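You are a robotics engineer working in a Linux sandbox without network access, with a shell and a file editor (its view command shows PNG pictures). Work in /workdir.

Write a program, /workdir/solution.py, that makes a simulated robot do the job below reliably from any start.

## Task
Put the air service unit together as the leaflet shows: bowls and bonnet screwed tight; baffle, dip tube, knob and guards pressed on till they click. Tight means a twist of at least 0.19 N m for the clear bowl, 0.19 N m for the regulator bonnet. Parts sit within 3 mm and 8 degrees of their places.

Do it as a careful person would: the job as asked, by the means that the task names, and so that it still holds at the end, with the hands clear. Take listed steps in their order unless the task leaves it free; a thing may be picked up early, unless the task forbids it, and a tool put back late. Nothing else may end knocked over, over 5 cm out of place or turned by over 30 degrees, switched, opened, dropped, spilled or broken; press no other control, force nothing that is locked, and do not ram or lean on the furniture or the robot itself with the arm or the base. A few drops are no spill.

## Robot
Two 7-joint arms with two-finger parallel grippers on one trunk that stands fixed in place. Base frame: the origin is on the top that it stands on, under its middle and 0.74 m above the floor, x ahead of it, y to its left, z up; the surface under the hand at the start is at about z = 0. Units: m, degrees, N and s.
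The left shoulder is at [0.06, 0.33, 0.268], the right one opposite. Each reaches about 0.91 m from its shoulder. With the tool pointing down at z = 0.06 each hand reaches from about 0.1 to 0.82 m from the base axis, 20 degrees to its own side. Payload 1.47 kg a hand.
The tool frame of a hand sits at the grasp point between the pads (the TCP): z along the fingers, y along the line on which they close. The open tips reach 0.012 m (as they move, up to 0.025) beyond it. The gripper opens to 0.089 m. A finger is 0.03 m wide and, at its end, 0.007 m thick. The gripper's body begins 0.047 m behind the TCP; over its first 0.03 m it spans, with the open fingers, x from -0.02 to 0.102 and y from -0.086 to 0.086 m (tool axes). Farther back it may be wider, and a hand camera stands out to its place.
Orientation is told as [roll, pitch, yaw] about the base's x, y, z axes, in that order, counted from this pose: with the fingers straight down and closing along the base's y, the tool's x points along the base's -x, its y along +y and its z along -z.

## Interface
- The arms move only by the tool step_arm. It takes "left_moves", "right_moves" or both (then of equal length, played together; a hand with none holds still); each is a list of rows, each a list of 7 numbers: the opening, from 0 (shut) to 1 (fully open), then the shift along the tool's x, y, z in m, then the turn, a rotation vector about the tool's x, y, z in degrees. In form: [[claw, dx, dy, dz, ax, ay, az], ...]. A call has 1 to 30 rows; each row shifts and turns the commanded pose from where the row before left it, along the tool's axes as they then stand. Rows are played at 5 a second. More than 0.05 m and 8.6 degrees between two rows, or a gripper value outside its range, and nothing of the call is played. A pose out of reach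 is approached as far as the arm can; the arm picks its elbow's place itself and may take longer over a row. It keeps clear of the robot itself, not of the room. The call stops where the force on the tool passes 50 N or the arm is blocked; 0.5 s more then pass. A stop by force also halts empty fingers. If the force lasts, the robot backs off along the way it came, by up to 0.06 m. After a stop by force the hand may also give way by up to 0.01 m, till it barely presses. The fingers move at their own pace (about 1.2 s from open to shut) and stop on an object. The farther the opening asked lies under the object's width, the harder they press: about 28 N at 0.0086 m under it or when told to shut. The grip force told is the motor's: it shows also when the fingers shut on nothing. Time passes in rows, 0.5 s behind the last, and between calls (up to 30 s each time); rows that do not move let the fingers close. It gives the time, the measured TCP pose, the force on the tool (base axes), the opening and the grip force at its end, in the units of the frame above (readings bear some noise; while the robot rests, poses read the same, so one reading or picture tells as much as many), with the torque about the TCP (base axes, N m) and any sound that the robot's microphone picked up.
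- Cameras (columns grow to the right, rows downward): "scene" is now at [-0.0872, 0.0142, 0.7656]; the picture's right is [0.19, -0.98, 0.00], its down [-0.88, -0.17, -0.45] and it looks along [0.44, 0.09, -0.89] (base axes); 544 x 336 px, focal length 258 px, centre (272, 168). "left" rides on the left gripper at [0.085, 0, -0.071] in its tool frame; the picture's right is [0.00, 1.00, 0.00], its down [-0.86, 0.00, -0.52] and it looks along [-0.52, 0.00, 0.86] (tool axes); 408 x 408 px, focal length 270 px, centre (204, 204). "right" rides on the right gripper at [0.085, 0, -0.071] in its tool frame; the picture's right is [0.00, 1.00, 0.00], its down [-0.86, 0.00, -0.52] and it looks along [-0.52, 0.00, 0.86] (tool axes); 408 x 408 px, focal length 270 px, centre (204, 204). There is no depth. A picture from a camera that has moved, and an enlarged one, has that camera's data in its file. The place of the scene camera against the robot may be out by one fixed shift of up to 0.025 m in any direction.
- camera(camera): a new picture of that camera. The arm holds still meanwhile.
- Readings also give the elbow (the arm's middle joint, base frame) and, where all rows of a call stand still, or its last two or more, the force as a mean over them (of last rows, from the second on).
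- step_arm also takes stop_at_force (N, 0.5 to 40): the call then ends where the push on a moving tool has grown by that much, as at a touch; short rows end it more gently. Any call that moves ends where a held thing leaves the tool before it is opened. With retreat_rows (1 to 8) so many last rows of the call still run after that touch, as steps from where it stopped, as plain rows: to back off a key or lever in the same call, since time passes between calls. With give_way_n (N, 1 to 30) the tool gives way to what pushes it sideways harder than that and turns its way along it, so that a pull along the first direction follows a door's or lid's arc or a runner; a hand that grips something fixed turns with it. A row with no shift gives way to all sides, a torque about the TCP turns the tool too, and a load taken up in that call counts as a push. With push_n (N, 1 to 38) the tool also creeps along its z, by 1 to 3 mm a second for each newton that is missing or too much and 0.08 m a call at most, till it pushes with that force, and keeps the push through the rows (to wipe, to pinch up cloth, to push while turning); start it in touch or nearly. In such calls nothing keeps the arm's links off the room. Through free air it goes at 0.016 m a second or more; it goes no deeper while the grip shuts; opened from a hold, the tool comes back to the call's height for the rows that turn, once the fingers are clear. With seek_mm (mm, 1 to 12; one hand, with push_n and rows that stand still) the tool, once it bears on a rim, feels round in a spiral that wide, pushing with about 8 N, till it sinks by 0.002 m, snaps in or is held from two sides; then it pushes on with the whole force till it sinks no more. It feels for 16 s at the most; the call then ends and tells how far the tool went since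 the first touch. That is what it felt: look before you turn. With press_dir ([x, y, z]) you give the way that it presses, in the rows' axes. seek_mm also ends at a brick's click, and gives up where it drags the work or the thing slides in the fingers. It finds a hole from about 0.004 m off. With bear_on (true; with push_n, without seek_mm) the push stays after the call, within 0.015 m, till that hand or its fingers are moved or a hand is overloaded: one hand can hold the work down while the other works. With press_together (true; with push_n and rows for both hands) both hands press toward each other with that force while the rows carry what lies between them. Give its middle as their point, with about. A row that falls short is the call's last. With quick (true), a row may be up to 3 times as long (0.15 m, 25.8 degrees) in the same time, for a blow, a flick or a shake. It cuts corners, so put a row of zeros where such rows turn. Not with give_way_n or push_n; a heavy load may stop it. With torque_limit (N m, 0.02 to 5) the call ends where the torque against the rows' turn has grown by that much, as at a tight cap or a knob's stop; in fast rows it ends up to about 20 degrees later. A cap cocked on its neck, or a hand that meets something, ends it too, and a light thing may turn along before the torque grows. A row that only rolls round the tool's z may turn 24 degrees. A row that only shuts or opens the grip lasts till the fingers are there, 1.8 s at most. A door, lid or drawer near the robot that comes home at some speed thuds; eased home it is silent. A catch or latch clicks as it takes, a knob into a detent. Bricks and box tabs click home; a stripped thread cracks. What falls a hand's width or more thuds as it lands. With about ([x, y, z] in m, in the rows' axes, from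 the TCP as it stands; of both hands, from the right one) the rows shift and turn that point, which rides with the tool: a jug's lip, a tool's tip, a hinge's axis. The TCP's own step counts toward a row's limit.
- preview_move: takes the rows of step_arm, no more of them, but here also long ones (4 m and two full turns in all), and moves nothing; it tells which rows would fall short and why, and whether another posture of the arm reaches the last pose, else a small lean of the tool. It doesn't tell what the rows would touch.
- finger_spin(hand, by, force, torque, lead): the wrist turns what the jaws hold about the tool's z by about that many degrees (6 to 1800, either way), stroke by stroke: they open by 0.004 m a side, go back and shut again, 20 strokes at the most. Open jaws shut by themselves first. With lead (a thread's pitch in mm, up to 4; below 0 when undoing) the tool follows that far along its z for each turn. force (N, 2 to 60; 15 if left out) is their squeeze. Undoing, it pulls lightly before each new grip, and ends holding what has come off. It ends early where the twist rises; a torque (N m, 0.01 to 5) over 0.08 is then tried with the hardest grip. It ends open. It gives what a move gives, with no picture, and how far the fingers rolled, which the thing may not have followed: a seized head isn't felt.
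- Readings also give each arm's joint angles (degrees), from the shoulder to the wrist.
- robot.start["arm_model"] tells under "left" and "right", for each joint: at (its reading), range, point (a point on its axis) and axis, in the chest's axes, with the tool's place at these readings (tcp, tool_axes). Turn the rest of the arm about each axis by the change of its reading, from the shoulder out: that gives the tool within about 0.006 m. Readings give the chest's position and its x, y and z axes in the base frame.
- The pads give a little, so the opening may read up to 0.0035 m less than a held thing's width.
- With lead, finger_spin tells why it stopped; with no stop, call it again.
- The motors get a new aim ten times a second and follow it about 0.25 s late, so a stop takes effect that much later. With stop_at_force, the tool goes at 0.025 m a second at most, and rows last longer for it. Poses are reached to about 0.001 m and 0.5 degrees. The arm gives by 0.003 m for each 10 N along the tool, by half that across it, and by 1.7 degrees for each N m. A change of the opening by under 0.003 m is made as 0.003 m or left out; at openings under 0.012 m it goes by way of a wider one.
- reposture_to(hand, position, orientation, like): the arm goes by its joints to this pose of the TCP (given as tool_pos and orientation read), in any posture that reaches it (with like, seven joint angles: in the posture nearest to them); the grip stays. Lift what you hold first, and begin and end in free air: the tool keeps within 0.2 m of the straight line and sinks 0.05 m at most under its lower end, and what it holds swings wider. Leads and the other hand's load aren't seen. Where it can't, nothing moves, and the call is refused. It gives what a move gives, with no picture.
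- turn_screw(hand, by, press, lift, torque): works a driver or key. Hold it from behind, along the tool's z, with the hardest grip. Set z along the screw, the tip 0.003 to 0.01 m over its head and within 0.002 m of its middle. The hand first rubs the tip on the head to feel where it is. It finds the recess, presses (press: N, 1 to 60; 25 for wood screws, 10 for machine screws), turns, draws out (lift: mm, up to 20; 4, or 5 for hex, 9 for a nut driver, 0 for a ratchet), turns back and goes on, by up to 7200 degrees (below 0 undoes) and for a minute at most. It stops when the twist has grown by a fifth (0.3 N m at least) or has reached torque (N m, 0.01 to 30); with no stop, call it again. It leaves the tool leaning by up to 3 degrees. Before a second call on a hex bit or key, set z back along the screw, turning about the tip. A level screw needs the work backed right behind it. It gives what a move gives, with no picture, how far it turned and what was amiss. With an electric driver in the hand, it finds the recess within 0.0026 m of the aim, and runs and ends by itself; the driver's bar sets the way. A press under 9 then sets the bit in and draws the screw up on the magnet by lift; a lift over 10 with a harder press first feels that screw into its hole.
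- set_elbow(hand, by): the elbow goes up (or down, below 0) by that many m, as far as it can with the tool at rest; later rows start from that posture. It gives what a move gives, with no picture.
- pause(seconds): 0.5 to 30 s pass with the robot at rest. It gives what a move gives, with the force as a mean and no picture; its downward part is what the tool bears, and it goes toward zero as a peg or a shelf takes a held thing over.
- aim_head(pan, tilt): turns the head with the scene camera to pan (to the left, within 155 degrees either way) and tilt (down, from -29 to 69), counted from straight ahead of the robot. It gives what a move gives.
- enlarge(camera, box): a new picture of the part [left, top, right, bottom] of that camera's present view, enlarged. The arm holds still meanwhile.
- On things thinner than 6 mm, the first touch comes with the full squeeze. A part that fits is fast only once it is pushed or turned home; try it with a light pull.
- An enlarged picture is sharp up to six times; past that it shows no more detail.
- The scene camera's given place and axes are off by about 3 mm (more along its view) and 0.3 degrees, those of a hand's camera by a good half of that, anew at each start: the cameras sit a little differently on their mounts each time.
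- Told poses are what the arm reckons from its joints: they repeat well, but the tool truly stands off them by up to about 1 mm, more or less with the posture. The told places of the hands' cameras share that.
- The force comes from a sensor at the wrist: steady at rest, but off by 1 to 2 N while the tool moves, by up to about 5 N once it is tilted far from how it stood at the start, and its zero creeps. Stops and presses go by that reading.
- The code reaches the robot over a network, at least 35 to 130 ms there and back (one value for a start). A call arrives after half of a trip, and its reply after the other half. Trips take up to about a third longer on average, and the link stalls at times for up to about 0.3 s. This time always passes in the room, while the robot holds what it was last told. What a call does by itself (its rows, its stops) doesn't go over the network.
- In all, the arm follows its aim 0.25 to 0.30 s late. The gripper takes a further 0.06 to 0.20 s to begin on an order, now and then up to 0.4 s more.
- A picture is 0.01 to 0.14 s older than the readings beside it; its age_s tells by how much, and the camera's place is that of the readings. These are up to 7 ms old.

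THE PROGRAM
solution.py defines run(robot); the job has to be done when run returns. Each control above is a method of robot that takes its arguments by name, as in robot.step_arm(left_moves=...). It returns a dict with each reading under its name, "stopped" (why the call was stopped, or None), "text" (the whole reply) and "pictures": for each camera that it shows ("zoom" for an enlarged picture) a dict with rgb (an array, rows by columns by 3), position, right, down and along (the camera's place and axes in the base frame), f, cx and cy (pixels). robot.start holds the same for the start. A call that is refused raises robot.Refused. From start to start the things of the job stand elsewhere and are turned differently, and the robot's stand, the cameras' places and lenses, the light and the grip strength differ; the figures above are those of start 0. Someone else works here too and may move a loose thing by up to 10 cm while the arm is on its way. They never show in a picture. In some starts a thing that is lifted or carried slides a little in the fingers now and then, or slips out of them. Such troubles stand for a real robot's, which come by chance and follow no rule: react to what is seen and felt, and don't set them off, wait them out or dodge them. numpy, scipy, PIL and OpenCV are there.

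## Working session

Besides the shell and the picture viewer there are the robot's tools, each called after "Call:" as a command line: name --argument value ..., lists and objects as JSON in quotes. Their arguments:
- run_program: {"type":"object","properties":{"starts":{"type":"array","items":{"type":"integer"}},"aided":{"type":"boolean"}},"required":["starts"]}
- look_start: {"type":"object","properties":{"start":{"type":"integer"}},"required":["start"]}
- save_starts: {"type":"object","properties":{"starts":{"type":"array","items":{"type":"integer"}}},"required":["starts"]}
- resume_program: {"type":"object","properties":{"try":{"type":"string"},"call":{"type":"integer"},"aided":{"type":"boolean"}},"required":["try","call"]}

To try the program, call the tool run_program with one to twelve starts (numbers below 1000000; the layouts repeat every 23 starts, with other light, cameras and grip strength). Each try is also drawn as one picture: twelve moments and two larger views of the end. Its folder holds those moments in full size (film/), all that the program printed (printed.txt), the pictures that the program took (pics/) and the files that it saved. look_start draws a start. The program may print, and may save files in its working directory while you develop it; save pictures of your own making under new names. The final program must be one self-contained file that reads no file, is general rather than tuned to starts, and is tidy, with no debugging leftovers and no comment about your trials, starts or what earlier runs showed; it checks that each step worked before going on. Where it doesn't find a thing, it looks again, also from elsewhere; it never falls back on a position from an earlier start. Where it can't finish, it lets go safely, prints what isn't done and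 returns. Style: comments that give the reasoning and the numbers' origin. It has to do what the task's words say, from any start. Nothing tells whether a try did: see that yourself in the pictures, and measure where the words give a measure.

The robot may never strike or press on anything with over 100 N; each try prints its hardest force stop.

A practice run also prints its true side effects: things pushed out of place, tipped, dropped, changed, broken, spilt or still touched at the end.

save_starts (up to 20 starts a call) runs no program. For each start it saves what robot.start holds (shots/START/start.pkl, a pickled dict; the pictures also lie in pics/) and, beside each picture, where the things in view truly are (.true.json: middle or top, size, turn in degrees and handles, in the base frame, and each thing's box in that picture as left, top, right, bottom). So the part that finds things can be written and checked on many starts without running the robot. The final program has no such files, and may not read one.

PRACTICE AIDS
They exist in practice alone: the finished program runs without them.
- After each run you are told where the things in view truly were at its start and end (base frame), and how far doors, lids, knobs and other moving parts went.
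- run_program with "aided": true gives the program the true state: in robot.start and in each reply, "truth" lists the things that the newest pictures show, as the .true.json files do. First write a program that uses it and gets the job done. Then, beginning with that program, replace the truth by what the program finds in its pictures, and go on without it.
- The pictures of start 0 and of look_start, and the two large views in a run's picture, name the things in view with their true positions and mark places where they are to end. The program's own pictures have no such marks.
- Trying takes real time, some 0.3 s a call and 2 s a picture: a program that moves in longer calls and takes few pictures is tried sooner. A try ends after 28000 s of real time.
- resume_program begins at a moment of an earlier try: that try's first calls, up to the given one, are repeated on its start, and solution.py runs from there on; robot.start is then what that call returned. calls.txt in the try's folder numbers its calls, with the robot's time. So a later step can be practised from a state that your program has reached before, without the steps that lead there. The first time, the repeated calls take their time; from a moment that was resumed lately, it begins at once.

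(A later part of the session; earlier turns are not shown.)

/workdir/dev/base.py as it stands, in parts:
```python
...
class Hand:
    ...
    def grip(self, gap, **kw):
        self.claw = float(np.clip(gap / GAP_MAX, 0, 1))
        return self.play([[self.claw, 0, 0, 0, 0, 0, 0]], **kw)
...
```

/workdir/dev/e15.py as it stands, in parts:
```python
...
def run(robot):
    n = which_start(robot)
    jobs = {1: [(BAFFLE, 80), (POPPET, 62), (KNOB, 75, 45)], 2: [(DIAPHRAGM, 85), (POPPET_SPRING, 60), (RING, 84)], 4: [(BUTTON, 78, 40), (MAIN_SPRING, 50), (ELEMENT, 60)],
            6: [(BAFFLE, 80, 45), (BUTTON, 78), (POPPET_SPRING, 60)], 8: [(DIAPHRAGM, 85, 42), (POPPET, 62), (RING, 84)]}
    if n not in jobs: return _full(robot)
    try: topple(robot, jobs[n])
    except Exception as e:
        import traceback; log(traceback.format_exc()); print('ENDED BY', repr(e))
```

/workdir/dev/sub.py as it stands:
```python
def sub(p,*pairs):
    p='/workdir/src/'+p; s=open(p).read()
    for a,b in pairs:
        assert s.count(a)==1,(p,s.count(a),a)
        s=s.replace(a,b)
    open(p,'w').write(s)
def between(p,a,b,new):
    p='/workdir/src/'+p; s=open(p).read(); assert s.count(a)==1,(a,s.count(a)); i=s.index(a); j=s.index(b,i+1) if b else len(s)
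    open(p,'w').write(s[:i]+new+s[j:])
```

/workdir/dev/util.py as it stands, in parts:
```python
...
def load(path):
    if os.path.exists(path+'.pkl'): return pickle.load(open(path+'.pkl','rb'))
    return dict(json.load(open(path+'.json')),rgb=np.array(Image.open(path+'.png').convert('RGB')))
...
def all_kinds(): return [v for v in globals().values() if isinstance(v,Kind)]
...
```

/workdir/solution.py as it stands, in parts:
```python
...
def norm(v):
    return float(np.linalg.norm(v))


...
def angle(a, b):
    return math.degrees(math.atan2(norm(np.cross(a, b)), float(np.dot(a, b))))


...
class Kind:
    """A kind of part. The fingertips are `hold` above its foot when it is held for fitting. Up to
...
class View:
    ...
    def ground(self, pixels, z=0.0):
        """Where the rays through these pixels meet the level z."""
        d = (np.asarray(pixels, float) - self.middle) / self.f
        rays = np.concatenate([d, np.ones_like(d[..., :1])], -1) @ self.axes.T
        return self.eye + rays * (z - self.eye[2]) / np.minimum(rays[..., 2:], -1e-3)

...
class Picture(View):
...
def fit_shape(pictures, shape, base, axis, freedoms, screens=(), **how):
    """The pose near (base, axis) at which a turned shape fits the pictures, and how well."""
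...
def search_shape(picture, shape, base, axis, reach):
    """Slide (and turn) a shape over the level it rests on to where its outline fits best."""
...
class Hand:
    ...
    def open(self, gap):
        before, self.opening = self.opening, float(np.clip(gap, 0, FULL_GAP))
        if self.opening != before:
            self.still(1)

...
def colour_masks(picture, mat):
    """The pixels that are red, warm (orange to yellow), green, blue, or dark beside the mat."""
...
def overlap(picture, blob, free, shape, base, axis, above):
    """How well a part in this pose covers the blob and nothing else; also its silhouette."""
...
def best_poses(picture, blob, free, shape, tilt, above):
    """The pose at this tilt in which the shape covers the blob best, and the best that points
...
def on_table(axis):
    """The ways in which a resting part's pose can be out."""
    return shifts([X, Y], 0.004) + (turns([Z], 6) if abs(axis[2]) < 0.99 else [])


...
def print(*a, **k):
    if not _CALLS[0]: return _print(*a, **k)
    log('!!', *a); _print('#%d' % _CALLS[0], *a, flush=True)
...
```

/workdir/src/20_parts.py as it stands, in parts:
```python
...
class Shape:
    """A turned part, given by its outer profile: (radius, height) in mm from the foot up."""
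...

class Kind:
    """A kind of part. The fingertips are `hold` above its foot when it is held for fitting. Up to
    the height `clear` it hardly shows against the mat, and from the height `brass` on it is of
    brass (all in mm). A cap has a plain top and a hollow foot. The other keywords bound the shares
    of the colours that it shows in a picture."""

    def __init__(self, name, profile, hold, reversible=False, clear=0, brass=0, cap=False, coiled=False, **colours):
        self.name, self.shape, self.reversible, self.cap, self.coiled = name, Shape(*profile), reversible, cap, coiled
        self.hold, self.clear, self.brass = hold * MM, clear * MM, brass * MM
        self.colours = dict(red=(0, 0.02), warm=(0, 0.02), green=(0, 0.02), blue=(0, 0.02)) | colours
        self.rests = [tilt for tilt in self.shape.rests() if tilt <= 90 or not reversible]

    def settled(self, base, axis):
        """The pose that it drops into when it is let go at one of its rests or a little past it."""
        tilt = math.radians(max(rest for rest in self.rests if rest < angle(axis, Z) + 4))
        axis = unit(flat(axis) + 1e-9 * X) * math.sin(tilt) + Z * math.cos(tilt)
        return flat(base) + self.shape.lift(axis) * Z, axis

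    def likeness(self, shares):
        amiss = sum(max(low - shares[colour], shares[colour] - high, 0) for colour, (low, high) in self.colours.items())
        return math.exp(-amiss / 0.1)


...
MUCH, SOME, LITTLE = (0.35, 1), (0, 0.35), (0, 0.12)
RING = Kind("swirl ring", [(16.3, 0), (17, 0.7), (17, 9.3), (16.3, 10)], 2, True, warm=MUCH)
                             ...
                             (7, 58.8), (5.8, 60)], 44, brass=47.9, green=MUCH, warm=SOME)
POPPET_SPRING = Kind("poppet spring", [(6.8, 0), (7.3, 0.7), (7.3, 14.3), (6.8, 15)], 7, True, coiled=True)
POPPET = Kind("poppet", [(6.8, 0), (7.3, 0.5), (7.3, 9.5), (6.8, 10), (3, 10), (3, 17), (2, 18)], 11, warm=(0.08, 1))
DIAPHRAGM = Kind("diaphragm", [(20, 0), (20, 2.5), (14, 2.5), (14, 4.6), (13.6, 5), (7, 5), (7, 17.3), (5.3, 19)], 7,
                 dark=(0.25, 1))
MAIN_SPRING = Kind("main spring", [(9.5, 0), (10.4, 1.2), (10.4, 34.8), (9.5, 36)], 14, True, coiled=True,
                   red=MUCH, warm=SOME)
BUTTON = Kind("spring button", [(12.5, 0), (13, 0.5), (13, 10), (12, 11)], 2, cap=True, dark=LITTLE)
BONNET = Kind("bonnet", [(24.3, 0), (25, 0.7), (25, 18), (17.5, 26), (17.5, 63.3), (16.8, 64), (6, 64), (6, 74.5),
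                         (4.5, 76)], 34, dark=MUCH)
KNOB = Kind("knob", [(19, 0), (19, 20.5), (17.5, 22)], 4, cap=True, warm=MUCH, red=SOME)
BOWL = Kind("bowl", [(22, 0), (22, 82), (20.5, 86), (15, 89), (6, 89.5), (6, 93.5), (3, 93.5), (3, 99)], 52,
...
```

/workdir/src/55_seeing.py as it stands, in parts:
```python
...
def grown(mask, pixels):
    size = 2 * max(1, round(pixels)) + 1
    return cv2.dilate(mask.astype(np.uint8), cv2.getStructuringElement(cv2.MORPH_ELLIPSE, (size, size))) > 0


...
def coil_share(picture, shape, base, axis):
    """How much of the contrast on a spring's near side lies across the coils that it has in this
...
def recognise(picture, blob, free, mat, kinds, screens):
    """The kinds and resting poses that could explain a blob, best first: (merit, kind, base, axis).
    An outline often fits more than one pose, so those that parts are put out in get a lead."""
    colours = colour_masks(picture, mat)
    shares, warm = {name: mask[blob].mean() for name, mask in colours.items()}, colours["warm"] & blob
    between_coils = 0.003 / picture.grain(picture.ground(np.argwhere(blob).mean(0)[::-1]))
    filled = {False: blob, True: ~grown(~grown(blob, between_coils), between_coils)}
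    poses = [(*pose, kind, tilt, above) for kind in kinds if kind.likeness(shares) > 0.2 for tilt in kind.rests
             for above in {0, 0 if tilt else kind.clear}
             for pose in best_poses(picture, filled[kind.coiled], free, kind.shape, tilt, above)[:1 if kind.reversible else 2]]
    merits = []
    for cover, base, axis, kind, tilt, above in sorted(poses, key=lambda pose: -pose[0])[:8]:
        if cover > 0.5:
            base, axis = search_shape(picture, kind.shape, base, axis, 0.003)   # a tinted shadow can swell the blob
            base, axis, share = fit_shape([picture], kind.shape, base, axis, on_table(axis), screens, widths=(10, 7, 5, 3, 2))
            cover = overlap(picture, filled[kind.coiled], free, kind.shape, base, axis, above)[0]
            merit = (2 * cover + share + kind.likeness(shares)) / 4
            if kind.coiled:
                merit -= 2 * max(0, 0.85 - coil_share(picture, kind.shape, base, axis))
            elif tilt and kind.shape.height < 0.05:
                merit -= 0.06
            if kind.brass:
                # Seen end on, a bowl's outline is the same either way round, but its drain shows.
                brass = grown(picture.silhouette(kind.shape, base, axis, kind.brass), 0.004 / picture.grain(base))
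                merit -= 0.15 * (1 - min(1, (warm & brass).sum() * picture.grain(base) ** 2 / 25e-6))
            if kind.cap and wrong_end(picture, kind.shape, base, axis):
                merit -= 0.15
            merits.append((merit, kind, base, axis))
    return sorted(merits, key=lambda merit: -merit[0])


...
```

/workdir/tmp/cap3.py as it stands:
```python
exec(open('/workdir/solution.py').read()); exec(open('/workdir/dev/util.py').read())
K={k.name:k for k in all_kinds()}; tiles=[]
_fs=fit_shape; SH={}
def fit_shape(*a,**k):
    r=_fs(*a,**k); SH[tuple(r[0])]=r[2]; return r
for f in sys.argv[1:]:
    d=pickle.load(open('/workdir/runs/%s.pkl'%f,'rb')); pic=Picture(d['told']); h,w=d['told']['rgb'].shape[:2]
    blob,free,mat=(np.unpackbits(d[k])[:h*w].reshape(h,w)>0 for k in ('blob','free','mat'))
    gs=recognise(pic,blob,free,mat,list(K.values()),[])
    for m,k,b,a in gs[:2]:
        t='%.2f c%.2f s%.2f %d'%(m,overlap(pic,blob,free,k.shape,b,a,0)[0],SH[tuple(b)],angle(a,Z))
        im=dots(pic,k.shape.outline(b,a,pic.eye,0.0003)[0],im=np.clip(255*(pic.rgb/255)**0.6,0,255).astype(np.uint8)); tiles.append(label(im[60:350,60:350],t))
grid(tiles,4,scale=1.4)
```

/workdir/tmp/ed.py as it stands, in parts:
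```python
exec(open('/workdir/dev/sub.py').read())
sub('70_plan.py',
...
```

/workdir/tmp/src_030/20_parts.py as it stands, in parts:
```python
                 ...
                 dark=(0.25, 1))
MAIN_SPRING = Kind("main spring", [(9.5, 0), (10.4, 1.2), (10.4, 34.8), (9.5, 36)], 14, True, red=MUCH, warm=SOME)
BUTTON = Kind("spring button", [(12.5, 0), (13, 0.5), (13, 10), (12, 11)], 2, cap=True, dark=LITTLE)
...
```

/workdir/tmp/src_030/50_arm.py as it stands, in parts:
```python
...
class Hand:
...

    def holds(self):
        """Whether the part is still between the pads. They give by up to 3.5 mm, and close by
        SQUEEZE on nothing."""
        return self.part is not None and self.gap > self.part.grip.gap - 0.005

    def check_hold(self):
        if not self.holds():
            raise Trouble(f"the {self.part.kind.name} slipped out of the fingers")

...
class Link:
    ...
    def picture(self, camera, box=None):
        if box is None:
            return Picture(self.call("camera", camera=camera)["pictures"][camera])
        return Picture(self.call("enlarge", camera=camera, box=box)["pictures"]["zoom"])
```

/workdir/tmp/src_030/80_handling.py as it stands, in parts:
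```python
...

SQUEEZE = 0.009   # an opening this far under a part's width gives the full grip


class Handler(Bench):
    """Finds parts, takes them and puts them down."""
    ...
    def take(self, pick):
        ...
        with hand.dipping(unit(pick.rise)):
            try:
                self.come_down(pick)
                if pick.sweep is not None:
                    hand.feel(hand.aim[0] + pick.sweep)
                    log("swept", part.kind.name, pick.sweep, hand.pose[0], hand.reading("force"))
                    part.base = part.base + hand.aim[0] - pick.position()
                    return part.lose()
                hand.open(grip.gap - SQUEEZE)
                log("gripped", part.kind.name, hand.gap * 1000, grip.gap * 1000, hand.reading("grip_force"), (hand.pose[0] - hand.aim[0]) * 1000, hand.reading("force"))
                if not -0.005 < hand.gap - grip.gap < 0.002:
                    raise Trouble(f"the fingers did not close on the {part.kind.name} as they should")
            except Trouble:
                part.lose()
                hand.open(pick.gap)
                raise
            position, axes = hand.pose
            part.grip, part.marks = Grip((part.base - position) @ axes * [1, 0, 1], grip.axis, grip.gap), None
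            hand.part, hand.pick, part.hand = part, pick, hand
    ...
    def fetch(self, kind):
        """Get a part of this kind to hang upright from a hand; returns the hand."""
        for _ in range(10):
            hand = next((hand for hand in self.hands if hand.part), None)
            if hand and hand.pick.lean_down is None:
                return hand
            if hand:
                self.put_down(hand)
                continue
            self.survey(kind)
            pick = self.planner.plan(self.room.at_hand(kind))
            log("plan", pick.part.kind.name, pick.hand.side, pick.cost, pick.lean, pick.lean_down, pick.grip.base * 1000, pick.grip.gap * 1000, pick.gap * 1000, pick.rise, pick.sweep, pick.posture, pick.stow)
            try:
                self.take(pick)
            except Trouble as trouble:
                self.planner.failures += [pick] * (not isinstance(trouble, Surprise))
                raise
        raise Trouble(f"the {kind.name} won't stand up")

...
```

View /workdir/pics/a.png

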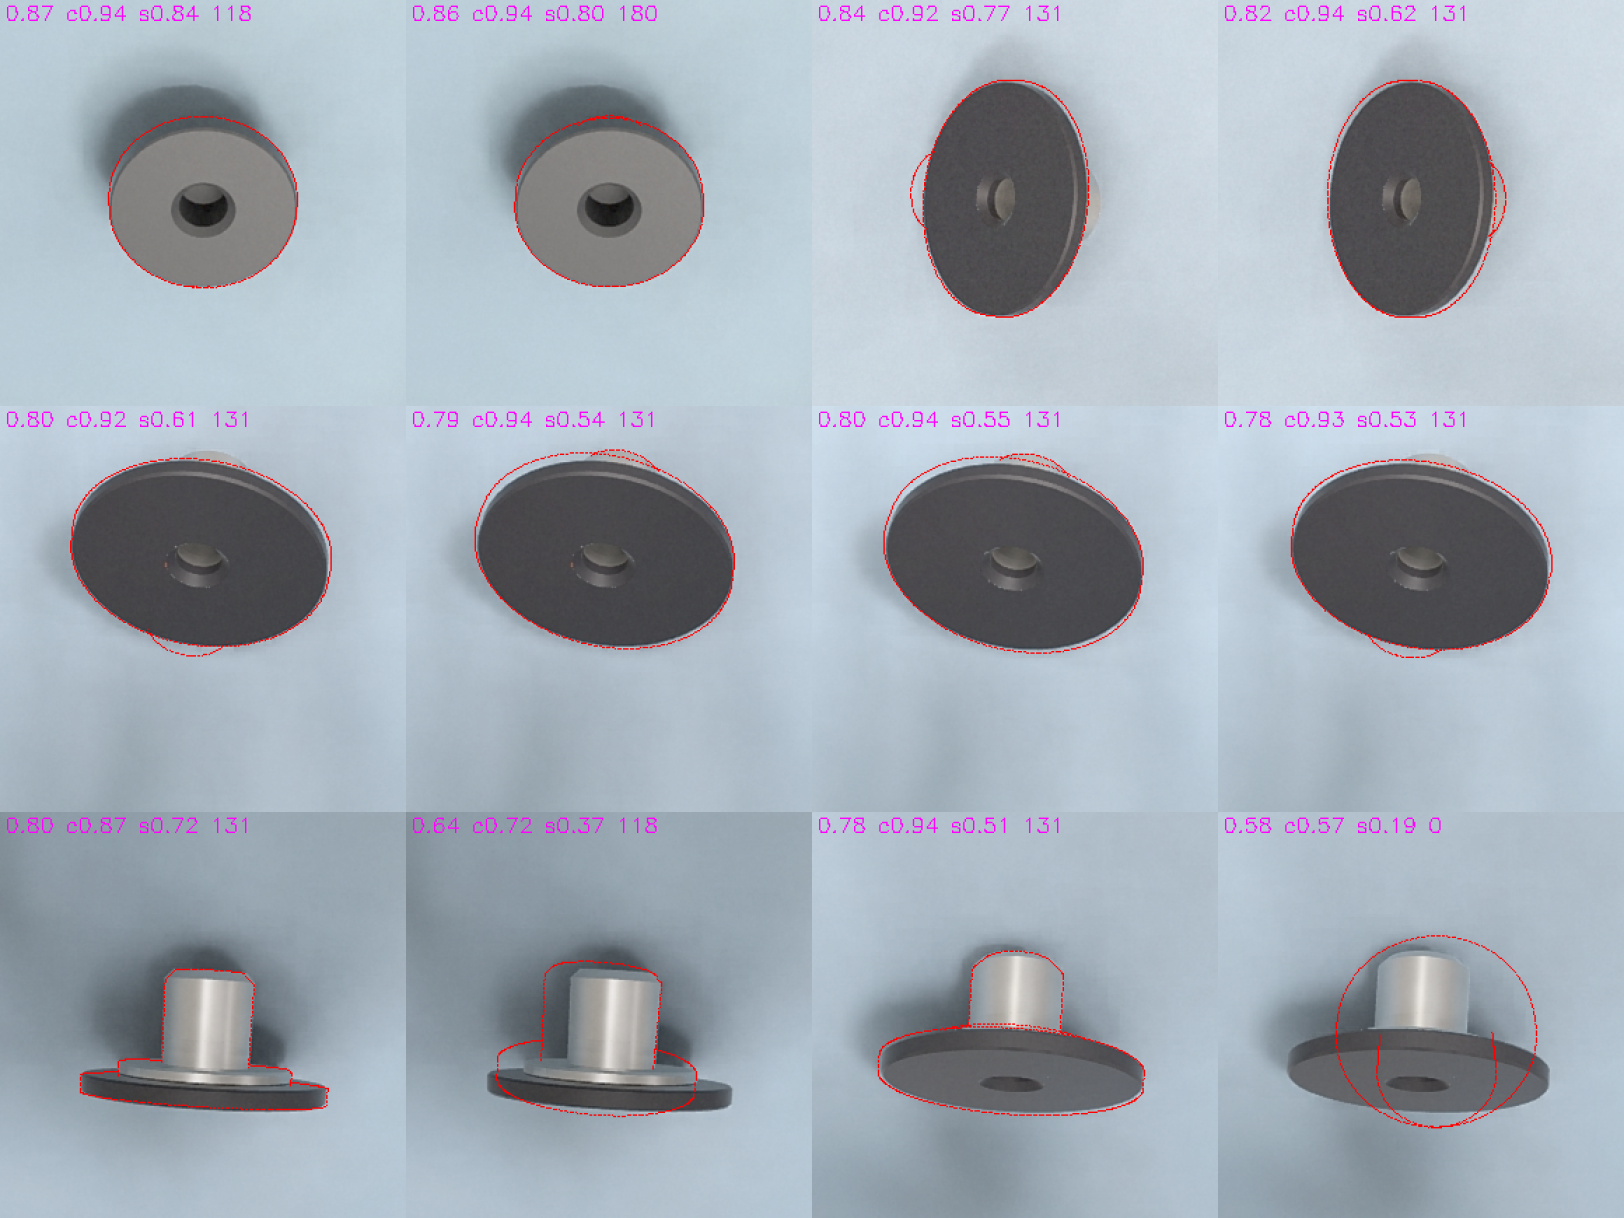

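```bash
cd /workdir && cat > tmp/dia.py <<'E'
exec(open('/workdir/solution.py').read()); exec(open('/workdir/dev/util.py').read())
D=[]
for f in ['030_start8/b%d'%k for k in (117,135,147,163,175,181,198,216,233,245)]:
    d=pickle.load(open('/workdir/runs/%s.pkl'%f,'rb')); pic=Picture(d['told']); h,w=d['told']['rgb'].shape[:2]
    blob,free,mat=(np.unpackbits(d[k])[:h*w].reshape(h,w)>0 for k in ('blob','free','mat'))
    D.append((pic,blob,free))
for c in (0,0.5):
  for R in (20,19.7):
    k=Kind('d',([(R-c,0),(R,c),(R,2.5-c),(R-c,2.5)] if c else [(R,0),(R,2.5)])+[(14, 2.5), (14, 4.6), (13.6, 5), (7, 5), (7, 17.3), (5.3, 19)],7)
    for tilt in (127,128,129,130,131):
        out=[]
        for pic,blob,free in D:
            r=[]
            for cover,b,a in best_poses(pic,blob,free,k.shape,tilt,0):
                b,a=search_shape(pic,k.shape,b,a,0.003); b,a,s=fit_shape([pic],k.shape,b,a,on_table(a),[],widths=(10,7,5,3,2))
                r.append((a[1],(2*overlap(pic,blob,free,k.shape,b,a,0)[0]+s+1)/4-0.06))
            r.sort(); out.append((r[0][1],r[0][1]-r[1][1]))
        out=np.array(out); print(c,R,k.rests,tilt,out[:,0].mean().round(3),out[:,1].round(2))
E
python3 tmp/dia.py
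```

```text
0 20 [0, 131, 180] 127 0.829 [0.13 0.12 0.29 0.28 0.1  0.06 0.25 0.08 0.26 0.09]
0 20 [0, 131, 180] 128 0.864 [0.15 0.15 0.29 0.29 0.14 0.08 0.3  0.09 0.3  0.14]
0 20 [0, 131, 180] 129 0.871 [ 0.14  0.13  0.26  0.28  0.05 -0.    0.35  0.02  0.35  0.07]
0 20 [0, 131, 180] 130 0.839 [ 0.05  0.03  0.26  0.28 -0.02 -0.01  0.37 -0.04  0.36 -0.02]
0 20 [0, 131, 180] 131 0.821 [ 0.06 -0.    0.28  0.28 -0.02  0.01  0.35 -0.01  0.3  -0.03]
0 19.7 [0, 131, 180] 127 0.833 [0.1  0.07 0.4  0.4  0.01 0.02 0.29 0.01 0.27 0.01]
0 19.7 [0, 131, 180] 128 0.874 [0.14 0.13 0.42 0.4  0.07 0.08 0.33 0.09 0.31 0.07]
0 19.7 [0, 131, 180] 129 0.915 [0.18 0.13 0.41 0.4  0.12 0.09 0.38 0.12 0.37 0.14]
0 19.7 [0, 131, 180] 130 0.915 [0.15 0.1  0.41 0.41 0.05 0.04 0.38 0.05 0.4  0.05]
0 19.7 [0, 131, 180] 131 0.886 [ 0.11  0.06  0.41  0.4   0.   -0.02  0.35 -0.02  0.39 -0.  ]
0.5 20 [0, 130, 180] 127 0.835 [0.15 0.15 0.41 0.37 0.05 0.06 0.3  0.06 0.25 0.06]
0.5 20 [0, 130, 180] 128 0.839 [0.16 0.13 0.42 0.36 0.03 0.04 0.34 0.04 0.29 0.03]
0.5 20 [0, 130, 180] 129 0.905 [0.23 0.14 0.42 0.3  0.15 0.14 0.41 0.15 0.36 0.16]
0.5 20 [0, 130, 180] 130 0.907 [0.16 0.12 0.41 0.29 0.08 0.05 0.36 0.11 0.39 0.12]
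0.5 20 [0, 130, 180] 131 0.898 [0.13 0.12 0.41 0.27 0.04 0.04 0.34 0.03 0.39 0.05]
0.5 19.7 [0, 130, 180] 127 0.844 [0.18 0.18 0.37 0.39 0.05 0.05 0.31 0.05 0.22 0.06]
0.5 19.7 [0, 130, 180] 128 0.844 [0.19 0.13 0.38 0.38 0.02 0.02 0.36 0.02 0.29 0.03]
0.5 19.7 [0, 130, 180] 129 0.844 [0.12 0.09 0.37 0.37 0.01 0.01 0.4  0.   0.34 0.01]
0.5 19.7 [0, 130, 180] 130 0.896 [0.22 0.16 0.36 0.41 0.12 0.15 0.36 0.14 0.36 0.14]
0.5 19.7 [0, 130, 180] 131 0.914 [0.17 0.11 0.41 0.4  0.1  0.04 0.35 0.1  0.4  0.13]
```

```bash
cd /workdir && grep -n "gripped diaphragm" runs/030_start2/log.txt | cut -c1-200; grep -n -B8 -A8 "gripped diaphragm 29" runs/030_start2/log.txt | cut -c1-220; grep -h "gripped" runs/029*/log.txt runs/030*/log.txt | awk '{n=$3; if ($4 !~ /^[0-9]/) {n=n" "$4; a=$5; b=$6; f=$7} else {a=$4; b=$5; f=$6}; k=n" "b; d=a-b; if (!(k in lo) || d<lo[k]) lo[k]=d; if (!(k in hi) || d>hi[k]) hi[k]=d; c[k]++} END {for (k in lo) print k, c[k], lo[k], hi[k]}' | sort
```

```text
23:#109 gripped diaphragm 10.0000 14.0000 16.9 [0.3334, -0.5132, -0.0464] [0.5, 0.4, 0.4]
34:#136 gripped diaphragm 29.3000 40.0000 20.2 [0.3874, -0.392, 0.2953] [-0.1, 0.2, 0.1]
41:#156 gripped diaphragm 32.4000 40.0000 5.1 [-0.6512, 0.1234, 0.2377] [-0.1, 0.6, 0.0]
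48:#173 gripped diaphragm 32.4000 40.0000 5.9 [0.3213, 0.6339, 0.1953] [0.1, 0.7, 0.4]
55:#192 gripped diaphragm 32.4000 40.0000 11.3 [0.5454, -0.4256, 0.9141] [0.0, 1.6, 3.0]
62:#212 gripped diaphragm 33.1000 40.0000 0.1 [-0.3613, 0.061, 0.9679] [0.0, 0.8, -0.2]
69:#231 gripped diaphragm 32.0000 40.0000 3.6 [0.344, 0.9317, 0.8452] [-0.1, 0.9, 0.8]
26-#118    ~ step_arm 101.1000 [0.1618, -0.144, 0.0312] F [0.3, 0.6, -0.3] gap 0.0100 row 11 (left hand): FORCE []
27-#118 put down diaphragm [-0.35, -0.19, -1.03] [0.3, 0.6, -0.3] TRUE [-0.6, -0.2, 0.1] tilt 87/85
28-#125 identify [0.1449, -0.1334, 0.01] 0.0196 0.0000 0.8214 diaphragm [0.1424, -0.1325, 0.0167] [0.6673, -0.3526, -0.6561]
29-#125 !! LAID diaphragm 131 [130.0]
30-#125 plan diaphragm left 4.2347 -30 57 [-4.49, 0.0, 18.49] 40.0000 54.0000 [0.0, 0.0, 0.09] None [69.49, 25.76, 0.0, 101.07, 19.9, 77.3, 33.03] [-7.0, -31.8, -0.4, 117.8, -0.1, 93.9, -7.2]
31-#131 second look [0.1487, -0.1358, 0.0105] 0.0221 0.0000 0.7815 diaphragm [0.1433, -0.1334, 0.0167] [0.6535, -0.3776, -0.6561]
32-#132 measure diaphragm [0.9435, -0.8669, 0.0] 2.0752 0.5597 [143.33, -133.33, 16.73]
33-#134 measure diaphragm [0.0274, -0.1847, 0.0] 0.3424 0.7582 [143.35, -133.51, 16.73]
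34:#136 gripped diaphragm 29.3000 40.0000 20.2 [0.3874, -0.392, 0.2953] [-0.1, 0.2, 0.1]
35-#138 !! diaphragm the fingers did not close on the diaphragm as they should
36-#144 identify [0.1452, -0.1337, 0.01] 0.0202 0.0000 0.7988 diaphragm [0.1426, -0.1328, 0.0167] [0.6699, -0.3476, -0.6561]
37-#145 plan diaphragm left 4.3151 45 -38 [0.45, 0.0, 18.88] 40.0000 54.0000 [0.0, 0.0, 0.09] None [65.41, 36.8, 0.0, 87.85, 25.82, 93.26, -149.53] [-7.0, -31.8, -0.4, 117.8, -0.1, 93.9, -7.2]
38-#151 second look [0.149, -0.1361, 0.0105] 0.0221 0.0000 0.7978 diaphragm [0.1431, -0.1334, 0.0167] [0.658, -0.3695, -0.6561]
39-#152 measure diaphragm [0.4083, -0.7892, 0.0] 0.5897 0.5846 [143.05, -133.58, 16.73]
40-#154 measure diaphragm [0.1455, -0.1896, 0.0] 0.0280 0.5634 [143.2, -133.77, 16.73]
41-#156 gripped diaphragm 32.4000 40.0000 5.1 [-0.6512, 0.1234, 0.2377] [-0.1, 0.6, 0.0]
42-#158 !! diaphragm the fingers did not close on the diaphragm as they should
baffle 18.0000 21 -0.5 0.1
baffle 32.0000 4 -0.8 -0.4
bonnet 35.0000 29 -0.7 -0.1
bonnet 50.0000 1 -0.5 -0.5
bowl 44.0000 54 -0.9 0.2
diaphragm 14.0000 19 -4.5 -3.5
diaphragm 40.0000 14 -10.7 -6.9
dip tube 14.0000 29 -0.5 0.1
dip tube 20.0000 9 -1.3 0.1
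filter element 26.0000 24 -0.5 0.1
guard 51.2000 48 -0.8 0.1
knob 38.0000 23 -0.8 0.1
main spring 20.8000 18 -1 0.1
poppet 14.6000 7 0.1 0.2
poppet 6.0000 15 -0.3 0.1
poppet spring 14.6000 23 -14.6 4.6
spring button 26.0000 20 -0.5 0
swirl ring 34.0000 25 -0.7 0.1
```

```bash
cd /workdir && cat > tmp/p.py <<'E'
exec(open('/workdir/dev/sub.py').read())
between('20_parts.py','class Kind:','        self.hold, self.clear','''class Kind:
    """A kind of part. The fingertips are `hold` above its foot when it is held for fitting. Up to
    the height `clear` it hardly shows against the mat, and from the height `brass` on it is of
    brass (all in mm). Its `make` is "cap" (with a plain top and a hollow foot), "spring", "rubber"
    or None. The other keywords bound the shares of the colours that it shows in a picture."""

    def __init__(self, name, profile, hold, reversible=False, clear=0, brass=0, make=None, **colours):
        self.name, self.shape, self.reversible, self.make = name, Shape(*profile), reversible, make
''')
sub('20_parts.py',
('(6.8, 15)], 7, True, coiled=True)','(6.8, 15)], 7, True, make="spring")'),
('14, True, coiled=True,','14, True, make="spring",'),
('2, cap=True,','2, make="cap",'),('4, cap=True,','4, make="cap",'),
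('''[(20, 0), (20, 2.5), (14, 2.5), (14, 4.6), (13.6, 5), (7, 5), (7, 17.3), (5.3, 19)], 7,
                 dark=(0.25, 1))''','''[(19.5, 0), (20, 0.5), (20, 2), (19.5, 2.5), (14, 2.5), (14, 4.6), (13.6, 5), (7, 5),
                               (7, 17.3), (5.3, 19)], 7, make="rubber", dark=(0.25, 1))'''),
('''    def likeness(self''','''    def squeeze(self, width):
        """The opening that grips it firmly across this width, and the least reading that then shows
        it to be there. The full grip comes 9 mm under the width and the pads give by up to 3.5 mm;
        rubber gives by up to a third of its width."""
        if self.make == "rubber":
            opening = min(width - 0.009, 0.6 * width)
            return opening, opening + 0.002
        return width - 0.009, width - 0.005

    def likeness(self'''))
sub('55_seeing.py',
('''    filled = {False: blob, True: ~grown(~grown(blob, between_coils), between_coils)}
''','''    filled = {"spring": ~grown(~grown(blob, between_coils), between_coils)}
'''),
('best_poses(picture, filled[kind.coiled], free, kind.shape, tilt, above)[:1 if kind.reversible else 2]]','best_poses(picture, filled.get(kind.make, blob), free, kind.shape, tilt, above)[:2 - kind.reversible]]'),
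('overlap(picture, filled[kind.coiled], free','overlap(picture, filled.get(kind.make, blob), free'),
('if kind.coiled:','if kind.make == "spring":'),
('if kind.cap and','if kind.make == "cap" and'))
between('50_arm.py','    def holds(self):','    def check_hold','''    def holds(self):
        return self.part is not None and self.gap > self.part.kind.squeeze(self.part.grip.gap)[1]

''')
sub('80_handling.py',
('''SQUEEZE = 0.009   # an opening this far under a part's width gives the full grip


''',''),
('''                hand.open(grip.gap - SQUEEZE)
''','''                opening, least = part.kind.squeeze(grip.gap)
                hand.open(opening)
'''),
('if not -0.005 < hand.gap - grip.gap < 0.002:','if not least < hand.gap < grip.gap + 0.002:'))
sub('90_job.py',
('''            except Trouble as trouble:
                print(f"{step.kind.name}: {trouble}")''','''            except (Trouble, ValueError) as trouble:   # a fit with nothing to go on raises the latter
                print(f"{step.kind.name}: {trouble}")'''),
('''    except Trouble as trouble:
        print(f"Stopped''','''    except (Trouble, ValueError) as trouble:
        print(f"Stopped'''))
E
python3 tmp/p.py; grep -n "SQUEEZE\|\.cap\b" src/*.py dev/t_*.py; sed -i 's/kind.cap and/kind.make=="cap" and/' dev/t_rec.py
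python3 - <<'E'
s=open('/workdir/dev/e15.py').read()
i=s.index('    jobs = {'); j=s.index('    if n not in jobs')
s=s[:i]+'''    jobs = {2: [(DIAPHRAGM, 85), (POPPET_SPRING, 60), (RING, 78)], 4: [(POPPET_SPRING, 60), (DIAPHRAGM, 85), (MAIN_SPRING, 50)],
            6: [(POPPET_SPRING, 60), (BUTTON, 70), (DIAPHRAGM, 85)], 8: [(DIAPHRAGM, 85, 42), (POPPET_SPRING, 60), (RING, 78)]}
'''+s[j:]
open('/workdir/dev/e15.py','w').write(s)
E
./build.sh dev/log.py && (python3 dev/t_rec.py '030_start1*' '030_start[2468]' > tmp/after.txt &  python3 dev/t_rec.py '029_*' > tmp/after2.txt; wait); cat tmp/after.txt tmp/after2.txt | cut -c1-500; ./build.sh dev/log.py dev/e15.py
```

```text
dev/t_rec.py:19:    if kind and kind.cap and os.environ.get('CAPS'): print(f[-20:-4],ok,[('%.2f'%m,k.name[:6],round(angle(a,Z))) for m,k,b,a in gs[:4]])
2304 solution.py
030_start11/b072 dip tube 0.82 cut 0.39 reject ok
030_start11/b087 dip tube 0.69 cut 0.39 reject ok
030_start18/b536 bowl 0.82 cut 0.40 reject ok
/030_start4/b253 main spring 0.94 cut 0.00 ACCEPT ?
/030_start6/b141 baffle 0.87 cut 0.00 ACCEPT WRONG filter baffle 6mm tilt 180
343 [(np.float64(0.76), 'baffle'), (np.float64(0.77), 'poppet spring'), (np.float64(0.78), 'knob'), (np.float64(0.79), 'poppet spring'), (np.float64(0.79), 'poppet spring'), (np.float64(0.8), 'baffle'), (np.float64(0.8), 'guard'), (np.float64(0.81), 'diaphragm'), (np.float64(0.81), 'poppet spring'), (np.float64(0.81), 'poppet spring'), (np.float64(0.81), 'poppet spring'), (np.float64(0.82), 'bowl')]
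/029_start0/b086 bowl 0.73 cut 0.12 reject ok
029_start11/b073 dip tube 0.84 cut 0.37 reject ok
029_start11/b088 dip tube 0.68 cut 0.39 reject ok
029_start14/b071 None 0.00 cut 0.00 reject ?
029_start14/b073 None 0.00 cut 0.00 reject ?
029_start14/b082 poppet spring -0.14 cut 0.00 reject WRONG clear bowl 112mm tilt 90
029_start14/b825 guard 0.97 cut 0.00 ACCEPT ?
029_start16/b067 None 0.00 cut 0.39 reject ?
029_start16/b718 guard 0.97 cut 0.00 ACCEPT ?
029_start18/b222 dip tube 0.50 cut 0.45 reject ok
/029_start5/b076 bowl 0.79 cut 0.26 reject ok
/029_start9/b354 main spring 0.82 cut 0.00 ACCEPT WRONG main spring 9mm tilt 0
443 [(np.float64(0.76), 'bowl'), (np.float64(0.76), 'dip tube'), (np.float64(0.77), 'bowl'), (np.float64(0.78), 'bowl'), (np.float64(0.78), 'poppet spring'), (np.float64(0.79), 'poppet spring'), (np.float64(0.8), 'poppet'), (np.float64(0.81), 'bowl'), (np.float64(0.82), 'bowl'), (np.float64(0.82), 'bowl'), (np.float64(0.82), 'bowl'), (np.float64(0.83), 'bowl')]
2345 solution.py
```

```bash
cd /workdir && python3 tmp/cap3.py 029_start9/b354 029_start14/b082; grep -n "^#35[0-9] " runs/029_start9/log.txt | cut -c1-200
```

```text
153:#354 second look [0.1858, -0.367, 0.018] 0.0208 0.0000 0.8981 main spring [0.1851, -0.3679, 0.0] [0.0, 0.0, 1.0]
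154:#355 measure main spring [-0.8757, -0.868, 0.0] 0.0000 0.6235 [184.92, -367.92, 0.0]
155:#357 measure main spring [0.1301, 0.1218, 0.0] 0.0000 0.5055 [185.05, -367.79, 0.0]
156:#359 gripped main spring 20.0000 20.8000 22.2 [-0.24, -0.2919, 0.0752] [-0.6, -0.2, 0.5]
```

View /workdir/pics/a.png

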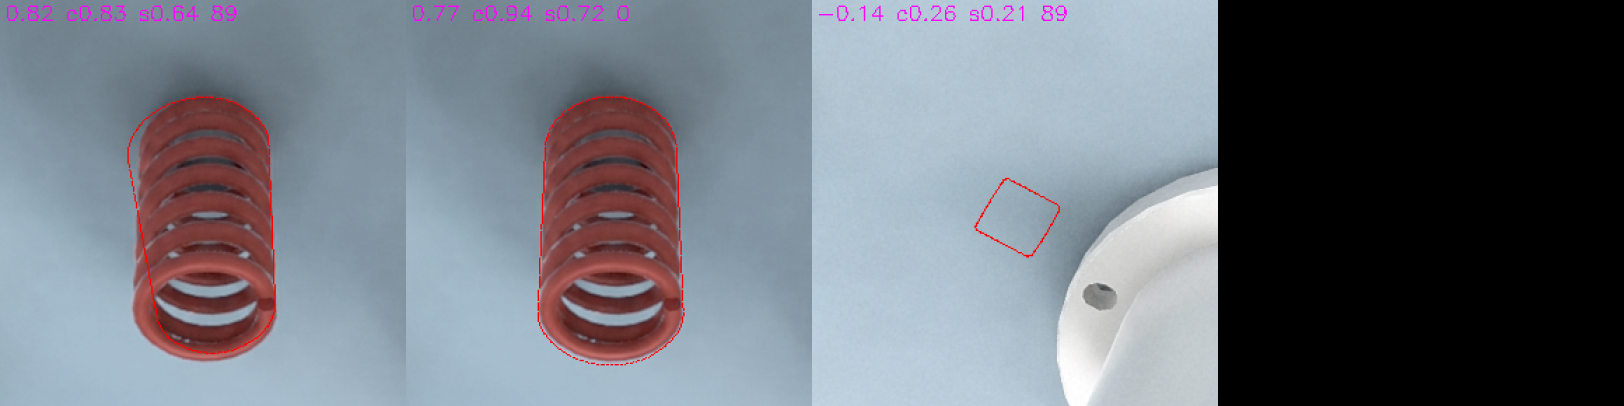

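```bash
cd /workdir && cat > tmp/p.py <<'E'
exec(open('/workdir/dev/sub.py').read())
sub('20_parts.py',
('14, True, make="spring",\n                   red=MUCH','14, True, red=MUCH'),
('make="spring"','make="coil"'),
('''    brass (all in mm). Its `make` is "cap" (with a plain top and a hollow foot), "spring", "rubber"
    or None. The other keywords bound the shares of the colours that it shows in a picture."""''',
'''    brass (all in mm). Its `make` may be "cap" (with a plain top and a hollow foot), "rubber" or
    "coil" (a spring so short that its outline doesn't tell how it lies). The other keywords bound
    the shares of the colours that it shows in a picture."""'''))
sub('55_seeing.py',('{"spring":','{"coil":'),('== "spring"','== "coil"'))
E
python3 tmp/p.py; ./build.sh dev/log.py; cat > tmp/ps.py <<'E'
exec(open('/workdir/solution.py').read()); exec(open('/workdir/dev/util.py').read())
K={k.name:k for k in all_kinds()}
for f in sorted(glob.glob('/workdir/runs/02[789]*/b[0-9]*.pkl')+glob.glob('/workdir/runs/030*/b[0-9]*.pkl')):
    d=pickle.load(open(f,'rb')); tr=d['truth']; tr=(tr['things'] if isinstance(tr,dict) else tr) or []
    pic=Picture(d['told']); h,w=d['told']['rgb'].shape[:2]
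    blob,free,mat=(np.unpackbits(d[k])[:h*w].reshape(h,w)>0 for k in ('blob','free','mat'))
    c=pic.ground(np.argwhere(blob).mean(0)[::-1],0.007)
    ts=[t for t in tr if 'poppet' in t['name'] and norm(np.array(t['centre'])-c)<0.012]
    if not ts: continue
    gs=recognise(pic,blob,free,mat,list(K.values()),[])
    print(f[-20:-4],ts[0]['name'][:7],ts[0]['tilt'],[('%.2f'%m,k.name[-6:],round(angle(a,Z)))+(('c%.2f'%coil_share(pic,k.shape,b,a),) if k.make=='coil' else ()) for m,k,b,a in gs[:2]],'%.2f'%(gs[0][0]-gs[1][0] if len(gs)>1 else 1))
E
python3 tmp/ps.py > tmp/ps.txt; wc -l tmp/ps.txt; awk '{print $NF, $0}' tmp/ps.txt | sort -n | head -14; echo; sort -t"'" -k2,2 tmp/ps.txt | head -12
```

```text
2304 solution.py
147 tmp/ps.txt
0.03 027_start12/b074 poppet  0 [('0.62', 'poppet', 0), ('0.59', 'poppet', 180)] 0.03
0.04 /027_start7/b249 brass p 0 [('0.90', 'poppet', 0), ('0.86', 'poppet', 180)] 0.04
0.04 030_start10/b352 brass p 0 [('0.91', 'poppet', 0), ('0.86', 'poppet', 180)] 0.04
0.04 030_start18/b304 brass p 0 [('0.90', 'poppet', 0), ('0.86', 'poppet', 180)] 0.04
0.05 /027_start5/b072 brass p 0 [('0.91', 'poppet', 0), ('0.85', 'poppet', 180)] 0.05
0.05 /027_start7/b072 brass p 0 [('0.94', 'poppet', 0), ('0.89', 'poppet', 180)] 0.05
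0.05 /029_start5/b072 brass p 0 [('0.90', 'poppet', 0), ('0.85', 'poppet', 180)] 0.05
0.05 /030_start8/b311 brass p 0 [('0.94', 'poppet', 0), ('0.89', 'poppet', 180)] 0.05
0.05 029_start14/b389 brass p 0 [('0.90', 'poppet', 0), ('0.85', 'poppet', 180)] 0.05
0.05 030_start18/b299 brass p 0 [('0.89', 'poppet', 0), ('0.83', 'poppet', 180)] 0.05
0.06 /027_start8/b074 brass p 0 [('0.89', 'poppet', 0), ('0.83', 'poppet', 180)] 0.06
0.06 /029_start0/b071 brass p 0 [('0.86', 'poppet', 0), ('0.80', 'poppet', 180)] 0.06
0.06 /029_start9/b072 brass p 0 [('0.83', 'poppet', 0), ('0.77', 'poppet', 180)] 0.06
0.06 /030_start1/b205 brass p 0 [('0.92', 'poppet', 0), ('0.86', 'poppet', 180)] 0.06

027_start12/b074 poppet  0 [('0.62', 'poppet', 0), ('0.59', 'poppet', 180)] 0.03
027_start12/b300 brass p 0 [('0.72', 'poppet', 0), ('0.64', 'poppet', 180)] 0.08
/030_start6/b301 poppet  90 [('0.77', 'spring', 90, 'c0.84'), ('0.64', 'spring', 0, 'c0.81')] 0.13
027_start12/b073 brass p 0 [('0.77', 'poppet', 0), ('0.71', 'poppet', 180)] 0.06
/029_start0/b263 poppet  0 [('0.78', 'spring', 0, 'c0.94'), ('0.69', 'poppet', 0)] 0.09
/027_start5/b253 poppet  0 [('0.79', 'spring', 0, 'c0.96'), ('0.73', 'poppet', 0)] 0.07
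/029_start5/b317 poppet  0 [('0.79', 'spring', 0, 'c0.97'), ('0.71', 'poppet', 0)] 0.07
029_start15/b255 brass p 0 [('0.80', 'poppet', 0), ('0.70', 'poppet', 180)] 0.10
/030_start6/b270 poppet  90 [('0.81', 'spring', 90, 'c0.89'), ('0.58', 'poppet', 0)] 0.22
/030_start6/b285 poppet  90 [('0.81', 'spring', 90, 'c0.90'), ('0.60', 'poppet', 0)] 0.21
/030_start6/b297 poppet  90 [('0.81', 'spring', 90, 'c0.89'), ('0.61', 'poppet', 0)] 0.19
/030_start6/b274 poppet  90 [('0.82', 'spring', 90, 'c0.87'), ('0.58', 'poppet', 0)] 0.24
```

```bash
cd /workdir && cat > tmp/ps2.py <<'E'
exec(open('/workdir/solution.py').read()); exec(open('/workdir/dev/util.py').read())
out=[]
for f in sorted(glob.glob('/workdir/runs/02[789]*/b[0-9]*.pkl')+glob.glob('/workdir/runs/030*/b[0-9]*.pkl')):
    d=pickle.load(open(f,'rb')); tr=d['truth']; tr=(tr['things'] if isinstance(tr,dict) else tr) or []
    pic=Picture(d['told']); h,w=d['told']['rgb'].shape[:2]
    blob,free,mat=(np.unpackbits(d[k])[:h*w].reshape(h,w)>0 for k in ('blob','free','mat'))
    c=pic.ground(np.argwhere(blob).mean(0)[::-1],0.007)
    ts=[t for t in tr if 'poppet' in t['name'] and norm(np.array(t['centre'])-c)<0.012]
    if not ts: continue
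    sh={n:round(float(m[blob].mean()),2) for n,m in colour_masks(pic,mat).items()}
    out.append((ts[0]['name'],sh['warm'],sh['red'],sh['dark'],f[-20:-4]))
s=sorted(o for o in out if 'spring' in o[0]); print(*s[-10:],sep='\n')
s=sorted(o for o in out if 'spring' not in o[0]); print(*s[:10],sep='\n')
E
python3 tmp/ps2.py; python3 tmp/cap3.py 027_start12/b074 027_start12/b300 029_start0/b263 027_start5/b253
```

```text
('poppet spring', 0.0, 0.0, 0.37, '/030_start6/b071')
('poppet spring', 0.0, 0.0, 0.37, '027_start13/b067')
('poppet spring', 0.0, 0.0, 0.39, '030_start10/b218')
('poppet spring', 0.0, 0.0, 0.41, '/029_start0/b064')
('poppet spring', 0.0, 0.0, 0.41, '/029_start9/b065')
('poppet spring', 0.0, 0.0, 0.41, '029_start14/b367')
('poppet spring', 0.0, 0.0, 0.42, '029_start16/b071')
('poppet spring', 0.0, 0.0, 0.43, '/027_start0/b064')
('poppet spring', 0.0, 0.0, 0.45, '/030_start4/b065')
('poppet spring', 0.0, 0.0, 0.54, '/027_start7/b086')
('brass poppet', 0.08, 0.0, 0.1, '027_start12/b073')
('brass poppet', 0.13, 0.0, 0.05, '/030_start1/b075')
('brass poppet', 0.18, 0.0, 0.09, '/029_start9/b072')
('brass poppet', 0.19, 0.0, 0.07, '/029_start0/b071')
('brass poppet', 0.19, 0.0, 0.08, '/027_start0/b071')
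('brass poppet', 0.21, 0.0, 0.01, '030_start18/b299')
('brass poppet', 0.36, 0.0, 0.02, '/027_start8/b074')
('brass poppet', 0.36, 0.0, 0.02, '/030_start8/b074')
('brass poppet', 0.37, 0.0, 0.1, '029_start15/b255')
('brass poppet', 0.38, 0.0, 0.06, '/027_start0/b290')
```

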